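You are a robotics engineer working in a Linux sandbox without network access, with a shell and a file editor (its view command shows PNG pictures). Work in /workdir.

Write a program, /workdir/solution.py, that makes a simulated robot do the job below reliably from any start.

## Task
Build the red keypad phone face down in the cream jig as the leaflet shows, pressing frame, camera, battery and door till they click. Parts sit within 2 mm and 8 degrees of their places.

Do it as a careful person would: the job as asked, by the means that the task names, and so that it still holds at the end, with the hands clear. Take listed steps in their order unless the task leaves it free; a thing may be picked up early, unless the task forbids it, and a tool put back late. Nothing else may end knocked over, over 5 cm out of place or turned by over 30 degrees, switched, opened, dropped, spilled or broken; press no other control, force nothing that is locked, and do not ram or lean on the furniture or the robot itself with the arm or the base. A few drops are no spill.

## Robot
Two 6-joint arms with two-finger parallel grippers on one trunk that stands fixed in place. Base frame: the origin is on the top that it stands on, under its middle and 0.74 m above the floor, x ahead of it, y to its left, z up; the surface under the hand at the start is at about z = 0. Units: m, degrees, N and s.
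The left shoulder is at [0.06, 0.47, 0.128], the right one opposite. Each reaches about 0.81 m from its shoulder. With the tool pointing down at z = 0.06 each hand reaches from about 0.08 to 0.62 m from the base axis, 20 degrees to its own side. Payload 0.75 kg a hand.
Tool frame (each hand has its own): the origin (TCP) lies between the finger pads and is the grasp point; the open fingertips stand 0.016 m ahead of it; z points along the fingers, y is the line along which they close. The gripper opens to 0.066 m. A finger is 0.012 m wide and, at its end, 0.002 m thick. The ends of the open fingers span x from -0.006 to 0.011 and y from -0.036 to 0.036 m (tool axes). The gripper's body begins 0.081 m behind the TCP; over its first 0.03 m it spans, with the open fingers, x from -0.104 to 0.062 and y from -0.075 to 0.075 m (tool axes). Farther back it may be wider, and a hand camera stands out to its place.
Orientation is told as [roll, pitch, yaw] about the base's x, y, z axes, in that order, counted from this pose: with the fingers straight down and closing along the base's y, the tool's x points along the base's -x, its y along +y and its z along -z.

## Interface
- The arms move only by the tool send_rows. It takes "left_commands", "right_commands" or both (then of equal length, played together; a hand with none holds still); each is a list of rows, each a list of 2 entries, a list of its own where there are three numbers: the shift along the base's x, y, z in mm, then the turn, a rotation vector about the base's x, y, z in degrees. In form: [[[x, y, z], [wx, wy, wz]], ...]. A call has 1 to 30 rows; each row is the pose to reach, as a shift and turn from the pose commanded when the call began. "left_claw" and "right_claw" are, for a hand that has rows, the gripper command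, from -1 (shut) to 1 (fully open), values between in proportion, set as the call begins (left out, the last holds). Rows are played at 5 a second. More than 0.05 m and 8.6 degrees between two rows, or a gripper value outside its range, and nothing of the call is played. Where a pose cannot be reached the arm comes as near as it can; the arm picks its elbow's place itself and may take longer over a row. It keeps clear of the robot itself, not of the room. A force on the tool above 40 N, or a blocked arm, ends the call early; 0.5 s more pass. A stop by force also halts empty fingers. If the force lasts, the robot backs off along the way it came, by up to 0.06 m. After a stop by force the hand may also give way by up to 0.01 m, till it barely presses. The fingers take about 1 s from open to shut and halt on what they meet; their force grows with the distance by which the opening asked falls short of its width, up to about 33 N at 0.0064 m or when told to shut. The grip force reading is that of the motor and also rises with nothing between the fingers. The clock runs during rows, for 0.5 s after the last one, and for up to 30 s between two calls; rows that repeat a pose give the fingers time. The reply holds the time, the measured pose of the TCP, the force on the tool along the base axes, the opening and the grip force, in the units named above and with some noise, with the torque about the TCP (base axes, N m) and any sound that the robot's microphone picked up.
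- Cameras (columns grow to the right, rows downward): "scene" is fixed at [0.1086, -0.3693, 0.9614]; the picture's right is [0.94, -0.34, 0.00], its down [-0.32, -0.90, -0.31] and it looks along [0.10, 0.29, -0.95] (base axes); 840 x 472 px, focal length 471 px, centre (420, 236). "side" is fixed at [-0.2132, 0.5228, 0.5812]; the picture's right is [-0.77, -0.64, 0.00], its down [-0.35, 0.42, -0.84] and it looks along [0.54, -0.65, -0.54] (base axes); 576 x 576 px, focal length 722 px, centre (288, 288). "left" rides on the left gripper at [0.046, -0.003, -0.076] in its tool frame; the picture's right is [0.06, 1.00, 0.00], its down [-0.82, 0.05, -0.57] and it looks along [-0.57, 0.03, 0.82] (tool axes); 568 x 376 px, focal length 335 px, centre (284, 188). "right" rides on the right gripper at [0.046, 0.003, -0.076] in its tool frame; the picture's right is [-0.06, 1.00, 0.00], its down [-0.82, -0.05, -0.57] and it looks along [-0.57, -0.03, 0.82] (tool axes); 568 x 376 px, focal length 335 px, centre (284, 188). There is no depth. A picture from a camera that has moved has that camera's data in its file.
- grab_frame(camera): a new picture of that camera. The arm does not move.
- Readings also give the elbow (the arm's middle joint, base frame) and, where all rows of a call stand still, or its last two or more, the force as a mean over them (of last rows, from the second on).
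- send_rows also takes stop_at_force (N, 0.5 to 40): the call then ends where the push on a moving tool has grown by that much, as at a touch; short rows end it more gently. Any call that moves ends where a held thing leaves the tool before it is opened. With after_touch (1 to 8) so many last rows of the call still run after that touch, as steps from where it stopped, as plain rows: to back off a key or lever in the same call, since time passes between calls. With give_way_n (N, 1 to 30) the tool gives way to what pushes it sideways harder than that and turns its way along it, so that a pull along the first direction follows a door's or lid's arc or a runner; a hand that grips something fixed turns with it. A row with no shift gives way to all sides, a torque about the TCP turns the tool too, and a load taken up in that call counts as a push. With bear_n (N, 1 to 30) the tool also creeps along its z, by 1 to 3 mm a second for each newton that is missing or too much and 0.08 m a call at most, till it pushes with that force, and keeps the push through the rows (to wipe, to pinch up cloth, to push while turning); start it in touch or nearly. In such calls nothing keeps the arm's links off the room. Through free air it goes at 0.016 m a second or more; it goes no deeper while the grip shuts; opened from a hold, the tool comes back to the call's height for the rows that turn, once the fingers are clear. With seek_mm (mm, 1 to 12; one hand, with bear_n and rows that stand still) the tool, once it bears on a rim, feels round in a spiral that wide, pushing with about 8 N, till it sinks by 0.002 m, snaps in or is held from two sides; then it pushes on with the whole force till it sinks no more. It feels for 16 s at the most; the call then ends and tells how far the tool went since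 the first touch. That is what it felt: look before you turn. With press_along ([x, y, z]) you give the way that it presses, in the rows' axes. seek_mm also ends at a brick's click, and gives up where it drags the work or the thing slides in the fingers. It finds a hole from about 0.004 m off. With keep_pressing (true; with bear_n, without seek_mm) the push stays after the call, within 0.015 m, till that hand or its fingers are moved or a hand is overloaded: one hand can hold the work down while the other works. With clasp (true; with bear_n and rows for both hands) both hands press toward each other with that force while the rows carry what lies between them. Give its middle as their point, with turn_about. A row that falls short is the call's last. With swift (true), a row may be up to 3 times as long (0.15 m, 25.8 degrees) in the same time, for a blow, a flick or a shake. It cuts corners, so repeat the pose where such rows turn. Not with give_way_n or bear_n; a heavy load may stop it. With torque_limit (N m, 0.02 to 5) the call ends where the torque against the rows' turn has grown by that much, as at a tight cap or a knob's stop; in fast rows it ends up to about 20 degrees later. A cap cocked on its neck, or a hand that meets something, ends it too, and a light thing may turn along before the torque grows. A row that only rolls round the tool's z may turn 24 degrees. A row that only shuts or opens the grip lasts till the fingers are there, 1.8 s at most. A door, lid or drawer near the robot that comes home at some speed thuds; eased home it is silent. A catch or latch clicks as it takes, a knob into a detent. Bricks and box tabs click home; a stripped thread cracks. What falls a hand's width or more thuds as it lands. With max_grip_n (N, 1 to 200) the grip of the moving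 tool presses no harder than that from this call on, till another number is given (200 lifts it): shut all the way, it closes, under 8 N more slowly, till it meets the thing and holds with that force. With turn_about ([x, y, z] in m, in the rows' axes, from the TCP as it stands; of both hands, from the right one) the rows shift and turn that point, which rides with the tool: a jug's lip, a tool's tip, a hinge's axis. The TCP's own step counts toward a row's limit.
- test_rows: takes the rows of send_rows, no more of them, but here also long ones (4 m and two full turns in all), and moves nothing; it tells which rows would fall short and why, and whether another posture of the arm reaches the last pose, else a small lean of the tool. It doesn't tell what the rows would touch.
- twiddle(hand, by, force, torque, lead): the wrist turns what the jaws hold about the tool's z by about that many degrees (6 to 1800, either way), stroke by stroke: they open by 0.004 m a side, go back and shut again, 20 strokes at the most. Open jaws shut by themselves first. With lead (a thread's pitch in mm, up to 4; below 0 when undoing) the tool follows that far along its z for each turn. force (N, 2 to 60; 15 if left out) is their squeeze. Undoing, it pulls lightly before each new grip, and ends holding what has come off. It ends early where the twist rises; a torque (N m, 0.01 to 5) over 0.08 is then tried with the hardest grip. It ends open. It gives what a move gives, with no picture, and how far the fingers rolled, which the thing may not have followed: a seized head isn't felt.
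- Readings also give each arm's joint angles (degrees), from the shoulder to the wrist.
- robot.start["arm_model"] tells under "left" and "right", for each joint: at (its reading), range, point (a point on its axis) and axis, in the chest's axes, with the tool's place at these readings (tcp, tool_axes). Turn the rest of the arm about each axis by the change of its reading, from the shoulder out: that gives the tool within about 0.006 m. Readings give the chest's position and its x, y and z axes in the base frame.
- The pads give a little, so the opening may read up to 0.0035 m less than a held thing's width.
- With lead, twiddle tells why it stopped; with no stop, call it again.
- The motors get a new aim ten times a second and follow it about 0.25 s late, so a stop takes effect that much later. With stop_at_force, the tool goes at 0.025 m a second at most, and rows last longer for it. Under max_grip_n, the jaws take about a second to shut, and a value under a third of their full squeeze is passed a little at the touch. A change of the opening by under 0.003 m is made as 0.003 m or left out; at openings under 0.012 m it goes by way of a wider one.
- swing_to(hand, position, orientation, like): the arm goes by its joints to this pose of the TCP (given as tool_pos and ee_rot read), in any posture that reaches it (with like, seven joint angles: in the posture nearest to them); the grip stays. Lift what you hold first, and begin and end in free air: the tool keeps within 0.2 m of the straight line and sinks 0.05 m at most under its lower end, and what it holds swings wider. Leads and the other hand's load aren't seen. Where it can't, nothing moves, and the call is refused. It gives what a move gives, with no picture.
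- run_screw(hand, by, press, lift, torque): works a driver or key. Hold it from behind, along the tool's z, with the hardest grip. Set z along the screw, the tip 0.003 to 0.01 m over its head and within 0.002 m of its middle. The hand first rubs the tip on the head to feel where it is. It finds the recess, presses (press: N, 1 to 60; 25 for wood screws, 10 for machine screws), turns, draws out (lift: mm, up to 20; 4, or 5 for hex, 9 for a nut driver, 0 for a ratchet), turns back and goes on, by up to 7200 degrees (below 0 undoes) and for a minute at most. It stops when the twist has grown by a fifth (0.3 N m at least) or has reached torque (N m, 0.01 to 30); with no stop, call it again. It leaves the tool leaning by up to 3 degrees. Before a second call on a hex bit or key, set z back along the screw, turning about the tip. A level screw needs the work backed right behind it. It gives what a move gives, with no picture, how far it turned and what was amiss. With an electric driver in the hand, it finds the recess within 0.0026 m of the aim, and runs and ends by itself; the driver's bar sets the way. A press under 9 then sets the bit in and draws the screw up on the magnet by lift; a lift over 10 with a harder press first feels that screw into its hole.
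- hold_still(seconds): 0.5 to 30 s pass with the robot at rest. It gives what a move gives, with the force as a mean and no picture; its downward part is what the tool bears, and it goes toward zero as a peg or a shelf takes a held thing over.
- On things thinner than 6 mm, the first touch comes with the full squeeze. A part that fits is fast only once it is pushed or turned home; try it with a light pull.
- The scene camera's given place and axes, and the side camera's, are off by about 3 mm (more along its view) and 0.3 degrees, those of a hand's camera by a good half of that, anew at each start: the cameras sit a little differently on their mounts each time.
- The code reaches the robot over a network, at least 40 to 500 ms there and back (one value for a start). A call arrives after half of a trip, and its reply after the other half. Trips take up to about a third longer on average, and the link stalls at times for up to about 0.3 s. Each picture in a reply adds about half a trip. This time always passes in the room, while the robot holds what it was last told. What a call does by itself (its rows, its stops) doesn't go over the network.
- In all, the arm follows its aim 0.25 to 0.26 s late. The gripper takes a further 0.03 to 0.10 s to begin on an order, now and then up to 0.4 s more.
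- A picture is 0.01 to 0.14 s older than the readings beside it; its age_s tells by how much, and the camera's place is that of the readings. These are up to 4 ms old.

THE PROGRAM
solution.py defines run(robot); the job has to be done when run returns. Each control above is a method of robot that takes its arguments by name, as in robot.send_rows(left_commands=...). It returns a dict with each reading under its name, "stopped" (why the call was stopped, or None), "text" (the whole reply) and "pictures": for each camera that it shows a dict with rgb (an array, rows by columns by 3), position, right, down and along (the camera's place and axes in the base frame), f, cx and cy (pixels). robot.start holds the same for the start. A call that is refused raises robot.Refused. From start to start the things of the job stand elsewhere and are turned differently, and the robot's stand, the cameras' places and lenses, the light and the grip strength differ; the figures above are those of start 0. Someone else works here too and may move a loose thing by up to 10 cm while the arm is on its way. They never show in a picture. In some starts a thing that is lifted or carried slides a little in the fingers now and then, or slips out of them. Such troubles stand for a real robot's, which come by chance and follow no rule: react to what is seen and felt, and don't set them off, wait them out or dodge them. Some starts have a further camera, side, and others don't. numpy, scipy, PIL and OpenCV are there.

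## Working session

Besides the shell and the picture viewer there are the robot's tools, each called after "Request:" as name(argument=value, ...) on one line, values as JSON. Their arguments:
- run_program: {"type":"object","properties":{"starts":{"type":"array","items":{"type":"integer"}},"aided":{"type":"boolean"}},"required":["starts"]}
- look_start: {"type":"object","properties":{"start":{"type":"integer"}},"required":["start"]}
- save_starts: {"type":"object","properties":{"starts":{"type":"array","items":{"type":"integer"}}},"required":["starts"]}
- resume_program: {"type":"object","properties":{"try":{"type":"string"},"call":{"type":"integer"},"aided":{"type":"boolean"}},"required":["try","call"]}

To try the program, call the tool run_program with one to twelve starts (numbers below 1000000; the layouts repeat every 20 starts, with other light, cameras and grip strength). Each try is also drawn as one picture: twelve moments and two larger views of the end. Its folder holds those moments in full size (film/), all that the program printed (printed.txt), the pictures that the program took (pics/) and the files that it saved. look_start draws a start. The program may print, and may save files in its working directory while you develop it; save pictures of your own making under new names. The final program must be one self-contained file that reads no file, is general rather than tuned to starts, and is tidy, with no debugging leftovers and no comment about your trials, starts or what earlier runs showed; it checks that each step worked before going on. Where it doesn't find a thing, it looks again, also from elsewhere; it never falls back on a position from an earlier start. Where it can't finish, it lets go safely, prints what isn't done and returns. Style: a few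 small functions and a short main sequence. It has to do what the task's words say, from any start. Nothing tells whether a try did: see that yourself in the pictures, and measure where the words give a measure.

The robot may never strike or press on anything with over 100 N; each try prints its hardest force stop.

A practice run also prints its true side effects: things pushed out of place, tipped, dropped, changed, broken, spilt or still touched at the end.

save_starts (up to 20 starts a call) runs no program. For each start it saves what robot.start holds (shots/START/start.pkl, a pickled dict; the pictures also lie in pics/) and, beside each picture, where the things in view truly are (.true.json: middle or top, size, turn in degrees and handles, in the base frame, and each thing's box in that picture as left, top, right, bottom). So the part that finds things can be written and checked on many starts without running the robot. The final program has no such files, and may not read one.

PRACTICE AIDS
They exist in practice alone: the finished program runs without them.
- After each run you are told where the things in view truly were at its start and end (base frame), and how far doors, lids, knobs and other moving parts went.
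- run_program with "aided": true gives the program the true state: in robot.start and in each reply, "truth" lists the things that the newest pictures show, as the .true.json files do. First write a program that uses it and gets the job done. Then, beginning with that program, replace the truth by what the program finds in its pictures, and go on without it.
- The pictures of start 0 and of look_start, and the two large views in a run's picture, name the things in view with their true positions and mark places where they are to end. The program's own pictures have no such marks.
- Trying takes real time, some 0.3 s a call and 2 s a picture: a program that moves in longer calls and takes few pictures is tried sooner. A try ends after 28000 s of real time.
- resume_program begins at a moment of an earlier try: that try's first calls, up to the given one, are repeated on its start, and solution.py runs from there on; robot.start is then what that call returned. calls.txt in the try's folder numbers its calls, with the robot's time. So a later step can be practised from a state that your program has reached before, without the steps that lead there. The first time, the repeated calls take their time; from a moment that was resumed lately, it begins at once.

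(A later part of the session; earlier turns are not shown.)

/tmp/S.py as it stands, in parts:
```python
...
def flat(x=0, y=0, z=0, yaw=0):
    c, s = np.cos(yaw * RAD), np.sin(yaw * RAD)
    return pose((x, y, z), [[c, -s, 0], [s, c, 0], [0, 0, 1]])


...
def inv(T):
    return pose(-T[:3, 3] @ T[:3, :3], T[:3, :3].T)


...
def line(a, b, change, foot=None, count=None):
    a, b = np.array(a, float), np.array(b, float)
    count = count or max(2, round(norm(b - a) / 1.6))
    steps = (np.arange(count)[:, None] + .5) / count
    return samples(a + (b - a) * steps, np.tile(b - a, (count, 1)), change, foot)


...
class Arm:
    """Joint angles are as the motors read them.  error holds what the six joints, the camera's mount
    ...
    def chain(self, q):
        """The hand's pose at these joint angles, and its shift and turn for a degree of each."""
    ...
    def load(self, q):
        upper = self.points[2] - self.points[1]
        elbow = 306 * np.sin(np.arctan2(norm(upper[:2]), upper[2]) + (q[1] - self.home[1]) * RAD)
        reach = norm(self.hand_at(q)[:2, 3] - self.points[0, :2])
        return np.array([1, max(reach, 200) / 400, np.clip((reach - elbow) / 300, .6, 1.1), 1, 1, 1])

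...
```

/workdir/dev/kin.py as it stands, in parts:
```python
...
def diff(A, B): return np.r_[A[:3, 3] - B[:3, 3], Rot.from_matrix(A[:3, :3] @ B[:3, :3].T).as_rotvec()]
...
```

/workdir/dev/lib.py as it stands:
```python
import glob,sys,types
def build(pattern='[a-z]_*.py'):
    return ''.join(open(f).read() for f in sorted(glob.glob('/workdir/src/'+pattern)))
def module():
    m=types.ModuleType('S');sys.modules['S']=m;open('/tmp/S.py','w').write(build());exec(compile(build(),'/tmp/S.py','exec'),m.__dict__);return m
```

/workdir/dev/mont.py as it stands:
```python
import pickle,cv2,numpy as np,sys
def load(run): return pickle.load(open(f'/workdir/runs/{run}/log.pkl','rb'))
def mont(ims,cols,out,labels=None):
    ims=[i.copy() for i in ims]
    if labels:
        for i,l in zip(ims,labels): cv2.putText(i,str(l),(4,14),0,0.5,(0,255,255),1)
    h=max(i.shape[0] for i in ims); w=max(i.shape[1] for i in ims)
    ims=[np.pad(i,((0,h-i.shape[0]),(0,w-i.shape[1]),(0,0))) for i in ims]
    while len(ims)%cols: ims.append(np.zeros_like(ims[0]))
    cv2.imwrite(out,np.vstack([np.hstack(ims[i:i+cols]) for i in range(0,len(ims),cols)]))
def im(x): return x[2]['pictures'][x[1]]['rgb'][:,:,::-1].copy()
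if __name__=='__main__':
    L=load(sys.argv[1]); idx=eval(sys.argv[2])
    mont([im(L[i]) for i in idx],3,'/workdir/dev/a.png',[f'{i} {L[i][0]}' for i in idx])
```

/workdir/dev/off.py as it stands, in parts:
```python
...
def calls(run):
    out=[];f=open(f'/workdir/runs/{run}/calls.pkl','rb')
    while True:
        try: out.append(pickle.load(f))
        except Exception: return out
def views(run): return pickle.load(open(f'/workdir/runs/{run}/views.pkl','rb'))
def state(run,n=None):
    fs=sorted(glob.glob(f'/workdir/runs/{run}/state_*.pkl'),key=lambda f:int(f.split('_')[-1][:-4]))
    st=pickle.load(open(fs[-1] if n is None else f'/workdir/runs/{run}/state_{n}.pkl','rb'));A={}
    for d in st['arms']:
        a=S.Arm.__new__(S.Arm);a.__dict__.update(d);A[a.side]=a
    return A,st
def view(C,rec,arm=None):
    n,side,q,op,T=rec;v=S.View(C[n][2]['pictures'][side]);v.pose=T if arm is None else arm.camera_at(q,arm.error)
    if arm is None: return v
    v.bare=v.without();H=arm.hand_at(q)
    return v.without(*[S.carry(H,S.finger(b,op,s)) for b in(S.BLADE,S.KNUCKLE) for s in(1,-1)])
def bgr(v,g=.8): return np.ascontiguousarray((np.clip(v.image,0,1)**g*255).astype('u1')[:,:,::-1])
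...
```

```bash
cd /workdir/dev; cat > q6.py <<'E'
from off import *
O=pickle.load(open('/workdir/runs/029_start0/modes.pkl','rb'))
C=calls('029_start0');arm=S.Arm(types.SimpleNamespace(start=C[0][2]),'left')
for name,R in O.items():
    c,q0,q,F,M=R[1:,:6],R[1:,6:12],R[1:,12:18],R[1:,18:21],R[1:,21:24];dc=c-R[:-1,:6];dq=q-q0
    Rz=S.flat(yaw=-69)[:3,:3];F=F@Rz;M=M@Rz
    y=(c-q)[:,4]
    for lab,X in(('sign',np.c_[np.ones(35),np.tanh(dq[:,4]/.1)]),('My',np.c_[np.ones(35),M[:,1]]),('dc',np.c_[np.ones(35),np.tanh(dq[:,4]/.1),dc[:,[1,2,4]]]),('c-q0',np.c_[np.ones(35),np.tanh(dq[:,4]/.1),(c-q0)[:,[1,2,4]]])):
        k=np.linalg.lstsq(X,y,rcond=None)[0];print(name,lab,k,'res %.2f'%(y-X@k).std())
    if name in('like',):
        for i in range(35): print('  dc',dc[i,[1,2,4]],'dq',dq[i,[1,2,4]],'lead',(c-q)[i,[1,2,4]],'F',F[i,[0,2]],'My %.2f'%M[i,1])
E
python q6.py
```

```text
like sign [0.01 0.21] res 0.24
like My [ 0.01 -3.  ] res 0.25
like dc [-0.    0.1   0.08  0.15  0.15] res 0.20
like c-q0 [0.08 0.08 0.01 0.13 0.1 ] res 0.21
  dc [-1.95  1.14  1.52] dq [-0.47  0.51  0.75] lead [-2.09 -0.31  0.49] F [12.65 -0.4 ] My -0.05
  dc [ 1.37 -0.69 -1.67] dq [ 0.   -0.35 -0.67] lead [-0.73 -0.65 -0.51] F [-10.99   0.1 ] My 0.07
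  dc [-1.89  1.25  1.2 ] dq [-0.43  0.79  0.37] lead [-2.19 -0.19  0.33] F [12.61  0.1 ] My -0.06
  dc [ 1.66 -0.59 -1.6 ] dq [ 0.1  -0.02 -0.95] lead [-0.63 -0.76 -0.32] F [-9.17 -0.5 ] My 0.06
  dc [-2.19  0.23  2.69] dq [-0.49 -0.14  2.46] lead [-2.33 -0.39 -0.09] F [ 6.48 -1.3 ] My -0.08
  dc [ 1.49 -0.46 -0.98] dq [-0.06  0.04 -0.9 ] lead [-0.79 -0.89 -0.17] F [-8.46 -1.3 ] My 0.05
  dc [-0.97  1.07 -0.31] dq [ 0.05  0.48 -0.72] lead [-1.81 -0.3   0.24] F [11.62  2.  ] My 0.06
  dc [ 2.01 -0.44 -2.09] dq [ 0.96 -0.17 -1.24] lead [-0.75 -0.57 -0.6 ] F [-11.17  -1.3 ] My 0.06
  dc [-2.66  0.48  3.27] dq [-1.39  0.21  2.19] lead [-2.01 -0.3   0.48] F [12.4  1.2] My -0.06
  dc [-0.27 -0.59  0.79] dq [-0.24  0.04  0.85] lead [-2.05 -0.92  0.42] F [ 5.42 -1.1 ] My -0.14
  dc [ 2.28  0.45 -3.82] dq [ 0.79  0.04 -3.12] lead [-0.57 -0.52 -0.28] F [-6.53 -0.4 ] My 0.05
  dc [-0.78 -0.6   2.22] dq [ 0.21 -0.09  1.65] lead [-1.56 -1.03  0.29] F [-3.34 -2.4 ] My -0.05
  dc [ 1.67  0.2  -1.71] dq [ 0.69 -0.02 -1.2 ] lead [-0.58 -0.81 -0.23] F [-9.38  0.  ] My 0.07
  dc [-2.96  0.46  1.87] dq [-1.12 -0.    1.82] lead [-2.42 -0.35 -0.18] F [ 1.71 -2.4 ] My -0.07
  dc [ 0.42 -1.2   0.6 ] dq [-0.   -0.49  0.5 ] lead [-2.01 -1.06 -0.08] F [ 0.27 -2.6 ] My 0.06
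  dc [ 1.64 -0.04 -0.97] dq [ 0.28 -0.29 -0.83] lead [-0.65 -0.81 -0.21] F [-9.85 -1.5 ] My 0.01
  dc [-0.    1.2  -1.38] dq [ 0.08  0.72 -1.68] lead [-0.73 -0.32  0.09] F [3.43 2.2 ] My 0.05
  dc [-1.4  -1.55  2.49] dq [-0.08 -0.65  2.17] lead [-2.05 -1.22  0.41] F [ 1.63 -3.3 ] My -0.07
  dc [-0.41  0.33  0.73] dq [-0.59 -0.15  0.65] lead [-1.87 -0.74  0.49] F [11.63  0.3 ] My -0.04
  dc [ 2.56  0.98 -3.89] dq [ 1.48  0.12 -2.87] lead [-0.78  0.12 -0.52] F [-2.07  1.4 ] My 0.07
  dc [-2.29 -1.24  3.31] dq [-0.77 -0.45  2.81] lead [-2.31 -0.66 -0.02] F [ 5.87 -1.8 ] My 0.03
  dc [ 2.06  1.42 -3.02] dq [ 0.25  0.91 -2.99] lead [-0.51 -0.15 -0.05] F [1.64 1.7 ] My 0.07
  dc [-0.99 -2.    2.37] dq [ 0.02 -1.37  2.42] lead [-1.52 -0.78 -0.1 ] F [-5.66 -2.9 ] My -0.06
  dc [ 1.03  0.61 -1.13] dq [ 0.17 -0.08 -0.89] lead [-0.66 -0.08 -0.34] F [-1.59  2.2 ] My 0.07
  dc [-1.38  0.    0.74] dq [0.02 0.43 0.08] lead [-2.06 -0.51  0.32] F [14.12  0.7 ] My 0.05
  dc [-0.03 -0.18  0.64] dq [-0.09  0.07  1.01] lead [-2.01 -0.76 -0.06] F [ 2.25 -2.4 ] My -0.07
  dc [ 1.08  0.81 -1.89] dq [-0.02  0.14 -1.73] lead [-0.91 -0.09 -0.22] F [3.68 2.5 ] My 0.06
  dc [ 1.06  0.66 -1.33] dq [ 0.59  0.82 -1.48] lead [-0.43 -0.25 -0.07] F [0.68 2.4 ] My 0.04
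  dc [-1.74 -2.08  4.35] dq [-0.08 -1.05  3.96] lead [-2.09 -1.28  0.32] F [ 1.59 -3.5 ] My -0.08
  dc [-0.22  0.54 -1.85] dq [-0.04 -0.58 -1.25] lead [-2.27 -0.16 -0.28] F [11.64  0.4 ] My 0.05
  dc [-0.65  1.79  0.12] dq [-0.79  1.89 -0.42] lead [-2.13 -0.27  0.26] F [12.13  0.6 ] My 0.07
  dc [ 1.8  -2.3  -0.19] dq [ 0.14 -1.34 -0.06] lead [-0.48 -1.23  0.13] F [-11.67  -1.2 ] My -0.08
  dc [-1.94  1.5   1.11] dq [-0.25  0.56  0.87] lead [-2.16 -0.29  0.37] F [13.62  0.5 ] My -0.03
  dc [ 1.84  0.11 -1.96] dq [ 0.24  0.23 -1.39] lead [-0.57 -0.41 -0.2 ] F [-3.35  1.3 ] My 0.06
  dc [ 0.83 -0.17 -1.06] dq [ 0.83  0.06 -0.91] lead [-0.57 -0.64 -0.35] F [-7.63 -0.5 ] My 0.04
swing sign [0.01 0.04] res 0.31
swing My [ 0.02 -1.25] res 0.30
swing dc [-0.   -0.18  0.24  0.22  0.37] res 0.25
swing c-q0 [ 0.25 -0.24  0.12  0.14  0.29] res 0.26
rows sign [-0.05  0.08] res 0.26
rows My [-0.05 -1.2 ] res 0.25
rows dc [-0.05  0.02  0.2   0.18  0.21] res 0.22
rows c-q0 [-0.02 -0.04  0.03 -0.01  0.08] res 0.25
swift sign [-0.1   0.09] res 0.27
swift My [-0.1  -1.11] res 0.28
swift dc [-0.1  -0.01  0.08  0.    0.11] res 0.23
swift c-q0 [ 0.06 -0.01  0.1   0.    0.11] res 0.23
slow sign [-0.02  0.08] res 0.35
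slow My [-0.03 -0.86] res 0.36
slow dc [-0.03  0.01  0.18  0.15  0.19] res 0.33
slow c-q0 [-0.1   0.01 -0.   -0.09  0.02] res 0.34
```

```bash
cd /workdir/dev; cat > q7.py <<'E'
from off import *
O=pickle.load(open('/workdir/runs/029_start0/modes.pkl','rb'))
C=calls('029_start0');arm=S.Arm(types.SimpleNamespace(start=C[0][2]),'left')
R=np.vstack(list(O.values()));c,q0,q,F,M=R[:,:6],R[:,6:12],R[:,12:18],R[:,18:21],R[:,21:24]
print(arm.points, arm.end[:3,3])
for back in (16,100,150,200,225,260):
    tau=[]
    for qq,f,m in zip(q,F,M):
        T,J=arm.chain(qq);p=T[:3,2]*back;Jv=J[:3]/S.RAD+np.cross(J[3:].T,p).T
        tau.append(Jv.T@f/1000+J[3:].T@m)
    tau=np.array(tau);dq=q-q0
    print(back,*['j%d up %.2f sd %.2f dn %.2f sd %.2f |'%(j,tau[dq[:,j]>.25,j].mean(),tau[dq[:,j]>.25,j].std(),tau[dq[:,j]<-.25,j].mean(),tau[dq[:,j]<-.25,j].std()) for j in(0,1,2,4)])
E
python q7.py
```

```text
[[ 60.1 470.   80. ]
 [ 60.1 470.  128. ]
 [171.6 316.3 367.8]
 [288.  155.9 394.7]
 [346.2  75.7 408.2]
 [344.7  77.7 303.5]] [339.68  79.72 192.55]
16 j0 up -0.10 sd 0.27 dn -0.02 sd 0.32 | j1 up 0.32 sd 0.97 dn 0.02 sd 1.01 | j2 up -1.60 sd 1.16 dn 1.47 sd 1.31 | j4 up -0.44 sd 1.41 dn 0.10 sd 1.46 |
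100 j0 up -0.10 sd 0.27 dn -0.02 sd 0.32 | j1 up -0.18 sd 0.60 dn 0.68 sd 0.68 | j2 up -1.09 sd 0.70 dn 1.11 sd 0.81 | j4 up -0.28 sd 0.82 dn 0.08 sd 0.85 |
150 j0 up -0.10 sd 0.27 dn -0.02 sd 0.32 | j1 up -0.47 sd 0.41 dn 1.08 sd 0.52 | j2 up -0.78 sd 0.45 dn 0.89 sd 0.53 | j4 up -0.18 sd 0.47 dn 0.07 sd 0.48 |
200 j0 up -0.10 sd 0.27 dn -0.02 sd 0.32 | j1 up -0.77 sd 0.31 dn 1.47 sd 0.44 | j2 up -0.48 sd 0.25 dn 0.67 sd 0.32 | j4 up -0.09 sd 0.12 dn 0.06 sd 0.12 |
225 j0 up -0.10 sd 0.27 dn -0.02 sd 0.32 | j1 up -0.91 sd 0.32 dn 1.67 sd 0.44 | j2 up -0.32 sd 0.23 dn 0.56 sd 0.30 | j4 up -0.04 sd 0.08 dn 0.06 sd 0.08 |
260 j0 up -0.10 sd 0.27 dn -0.02 sd 0.32 | j1 up -1.12 sd 0.41 dn 1.94 sd 0.49 | j2 up -0.11 sd 0.32 dn 0.41 sd 0.39 | j4 up 0.03 sd 0.32 dn 0.05 sd 0.33 |
```

```bash
cd /workdir/dev; cat > q7.py <<'E'
from off import *
O=pickle.load(open('/workdir/runs/029_start0/modes.pkl','rb'))
C=calls('029_start0');arm=S.Arm(types.SimpleNamespace(start=C[0][2]),'left')
R=np.vstack(list(O.values()));c,q0,q,F,M=R[:,:6],R[:,6:12],R[:,12:18],R[:,18:21],R[:,21:24]
dc=np.vstack([0*c[:1],np.diff(c,axis=0)]);dq=q-q0;lead=c-q
tau=[]
for qq,f,m in zip(q,F,M):
    T,J=arm.chain(qq);Jv=J[:3]/S.RAD+np.cross(J[3:].T,T[:3,2]*216).T;t=Jv.T@f/1000+J[3:].T@m;t[4]=J[3:,4]@m;tau.append(t)
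tau=np.array(tau)
# aim-q = a_j + b_j*tau_j ; unknown aim error e : lead + e = a + b tau.  regress
for j in(1,2,4):
    X=np.c_[np.ones(len(c)),tau[:,j]];k=np.linalg.lstsq(X,lead[:,j],rcond=None)[0];print(j,k,'res %.2f'%(lead[:,j]-X@k).std())
best=[]
for K1 in(-.4,-.5,-.6,-.7):
  for K2 in(-.4,-.6,-.8,-1):
    e=np.c_[K1*tau[:,1]-lead[:,1],K2*tau[:,2]-lead[:,2],-1.5*tau[:,4]-lead[:,4]];e-=e.mean(0)
    w,V=np.linalg.eigh(np.cov(e.T));print(K1,K2,np.sqrt(w),V[:,2],'pitch sd %.2f'%e.sum(1).std())
E
python q7.py
```

```text
1 [-1.17 -0.58] res 0.27
2 [-0.49 -0.59] res 0.39
4 [-0.03 -1.41] res 0.29
-0.4 -0.4 [0.16 0.27 0.52] [-0.48  0.74 -0.47] pitch sd 0.34
-0.4 -0.6 [0.13 0.27 0.52] [-0.49  0.73 -0.48] pitch sd 0.31
-0.4 -0.8 [0.14 0.27 0.53] [-0.47  0.74 -0.48] pitch sd 0.31
-0.4 -1 [0.16 0.28 0.55] [-0.43  0.78 -0.45] pitch sd 0.34
-0.5 -0.4 [0.16 0.22 0.51] [-0.41  0.76 -0.51] pitch sd 0.32
-0.5 -0.6 [0.14 0.22 0.51] [-0.42  0.75 -0.52] pitch sd 0.30
-0.5 -0.8 [0.14 0.22 0.52] [-0.4   0.76 -0.51] pitch sd 0.30
-0.5 -1 [0.16 0.23 0.54] [-0.36  0.8  -0.48] pitch sd 0.34
-0.6 -0.4 [0.15 0.21 0.51] [-0.39  0.76 -0.52] pitch sd 0.35
-0.6 -0.6 [0.14 0.21 0.51] [-0.4   0.74 -0.54] pitch sd 0.33
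-0.6 -0.8 [0.14 0.22 0.51] [-0.38  0.76 -0.53] pitch sd 0.34
-0.6 -1 [0.14 0.24 0.53] [-0.34  0.8  -0.5 ] pitch sd 0.38
-0.7 -0.4 [0.14 0.26 0.51] [-0.42  0.74 -0.53] pitch sd 0.41
-0.7 -0.6 [0.12 0.26 0.51] [-0.42  0.72 -0.55] pitch sd 0.40
-0.7 -0.8 [0.12 0.27 0.51] [-0.4   0.74 -0.54] pitch sd 0.41
-0.7 -1 [0.13 0.29 0.53] [-0.35  0.79 -0.51] pitch sd 0.45
```

```bash
cd /workdir/dev; cat > q8.py <<'E'
from off import *
import itertools
O=pickle.load(open('/workdir/runs/029_start0/modes.pkl','rb'))
C=calls('029_start0');arm=S.Arm(types.SimpleNamespace(start=C[0][2]),'left')
R=np.vstack(list(O.values()));c,q0,q,F,M=R[:,:6],R[:,6:12],R[:,12:18],R[:,18:21],R[:,21:24];lead=c-q
tau=[]
for qq,f,m in zip(q,F,M):
    T,J=arm.chain(qq);Jv=J[:3]/S.RAD+np.cross(J[3:].T,T[:3,2]*216).T;t=Jv.T@f/1000+J[3:].T@m;t[4]=J[3:,4]@m;tau.append(t)
tau=np.array(tau);e=np.c_[-.55*tau[:,1]-lead[:,1],-.6*tau[:,2]-lead[:,2],-1.4*tau[:,4]-lead[:,4]];e-=e.mean(0)
u=np.array([-.41,.75,-.52]);obs=e@u
T,J=arm.chain(c.mean(0));J=np.r_[(J[:3]/S.RAD+np.cross(J[3:].T,T[:3,2]*16).T)/1000,J[3:]]  # m per rad
print('hist',np.histogram(obs,np.arange(-1.4,1.5,.2))[0])
dc=np.vstack([0*c[:1],np.diff(c,axis=0)]);s=dc[:,[1,2,4]]@u
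for k,name in enumerate(O):
    i=slice(36*k+1,36*k+36);print(name,'sd %.2f'%obs[i].std(),'corr step %.2f'%np.corrcoef(obs[i],s[i])[0,1],'corr prev %.2f'%np.corrcoef(obs[i],obs[36*k:36*k+35])[0,1],'corr c-q0 %.2f'%np.corrcoef(obs[i],(c-q0)[i][:,[1,2,4]]@u)[0,1])
res=[]
for lam,w,tp,tr,ticks,seed,mini in itertools.product((.01,.02,.03,.05,.07,.1,.15),(.1,.2,.3,.5,1),(.5,1,1.5,2,3),(.005,.01,.02),(1,2),(0,1),(0,1)):
    W=np.array([1,1,1,w,w,w]);Jw=J*W[:,None];P=Jw.T@np.linalg.inv(Jw@Jw.T+lam**2*np.eye(6))*W;A=np.eye(6)-P@J
    out=[];aim=c[71]*S.RAD
    for n in range(72,144):
        if seed: aim=q0[n]*S.RAD
        for t in range(1,ticks+1):
            g=(c[n-1]+dc[n]*t/ticks)*S.RAD;d=g-aim
            for it in range(60):
                x=J@d
                if it>=mini and x[:3]@x[:3]<(tp/1000)**2 and x[3:]@x[3:]<tr**2: break
                d=A@d
            aim=g-d
        out.append(-d[[1,2,4]]@u/S.RAD)
    out=np.array(out);res.append((np.std(out-obs[72:144]),np.corrcoef(out,obs[72:144])[0,1],out.std(),lam,w,tp,tr,ticks,seed,mini))
res.sort();print(np.array(res[:12]))
import cv2
im=np.full((400,1000,3),255,'u1')
for k in range(5):
    cv2.line(im,(200*k,200),(200*k+199,200),(0,0,0));cv2.line(im,(200*k+100,0),(200*k+100,399),(0,0,0))
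    for a,b in zip(s[36*k+1:36*k+36],obs[36*k+1:36*k+36]): cv2.circle(im,(int(200*k+100+a*22),int(200-b*130)),3,(0,0,255),-1)
cv2.imwrite('a.png',im)
E
python q8.py
```

```text
hist [ 0  2  8  8 27 20 26 23 27 20  9  6  1  2]
like sd 0.31 corr step -0.20 corr prev -0.16 corr c-q0 -0.21
swing sd 0.48 corr step -0.17 corr prev 0.19 corr c-q0 -0.19
rows sd 0.45 corr step -0.14 corr prev 0.03 corr c-q0 -0.13
swift sd 0.54 corr step -0.49 corr prev -0.00 corr c-q0 -0.47
slow sd 0.66 corr step -0.20 corr prev 0.39 corr c-q0 -0.31
[[0.46 0.37 0.19 0.03 1.   1.   0.01 1.   0.   0.  ]
 [0.46 0.37 0.19 0.03 1.   1.   0.01 1.   0.   1.  ]
 [0.46 0.37 0.19 0.03 1.   1.   0.01 1.   0.   0.  ]
 [0.46 0.37 0.19 0.03 1.   1.   0.01 1.   0.   1.  ]
 [0.46 0.37 0.19 0.03 1.   1.   0.02 1.   0.   0.  ]
 [0.46 0.37 0.19 0.03 1.   1.   0.02 1.   0.   1.  ]
 [0.46 0.37 0.19 0.03 1.   1.5  0.01 1.   0.   0.  ]
 [0.46 0.37 0.19 0.03 1.   1.5  0.01 1.   0.   1.  ]
 [0.46 0.37 0.19 0.03 1.   1.5  0.01 1.   0.   0.  ]
 [0.46 0.37 0.19 0.03 1.   1.5  0.01 1.   0.   1.  ]
 [0.46 0.37 0.19 0.03 1.   1.5  0.02 1.   0.   0.  ]
 [0.46 0.37 0.19 0.03 1.   1.5  0.02 1.   0.   1.  ]]
```

View /workdir/dev/a.png

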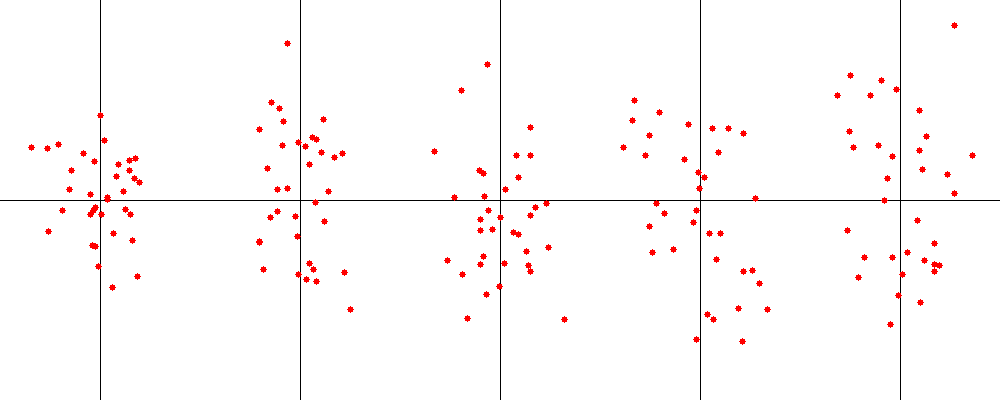

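```bash
cd /workdir/dev; cat > q9.py <<'E'
from off import *
C=calls('028_start1');V=views('028_start1');A,st=state('028_start1');ims=[]
for rec in V:
    if rec[0] in(433,244,242,363,124):
        v=view(C,rec);ims.append(cv2.resize(bgr(v),None,fx=1.3,fy=1.3))
print([r[0] for r in V])
mont(ims[:4],2,'a.png',['']*4)
E
python q9.py; cat lib.py
```

```text
[7, 9, 11, 13, 15, 17, 19, 21, 24, 26, 30, 32, 34, 36, 38, 40, 42, 44, 47, 49, 51, 53, 67, 77, 81, 89, 91, 93, 100, 109, 113, 122, 124, 126, 133, 141, 145, 152, 156, 158, 169, 183, 187, 199, 201, 203, 214, 221, 225, 229, 238, 242, 244, 251, 270, 295, 298, 302, 314, 316, 318, 328, 342, 346, 359, 363, 365, 372, 379, 383, 393, 395, 397, 407, 418, 422, 431, 433, 435, 443, 456, 461, 472, 474, 476, 481, 483, 485, 487, 491, 493, 497, 499, 501, 503, 507, 511, 513, 515, 519, 523, 525, 529, 531, 533, 535, 537, 539, 541, 543]
import glob,sys,types
def build(pattern='[a-z]_*.py'):
    return ''.join(open(f).read() for f in sorted(glob.glob('/workdir/src/'+pattern)))
def module():
    m=types.ModuleType('S');sys.modules['S']=m;open('/tmp/S.py','w').write(build());exec(compile(build(),'/tmp/S.py','exec'),m.__dict__);return m
```

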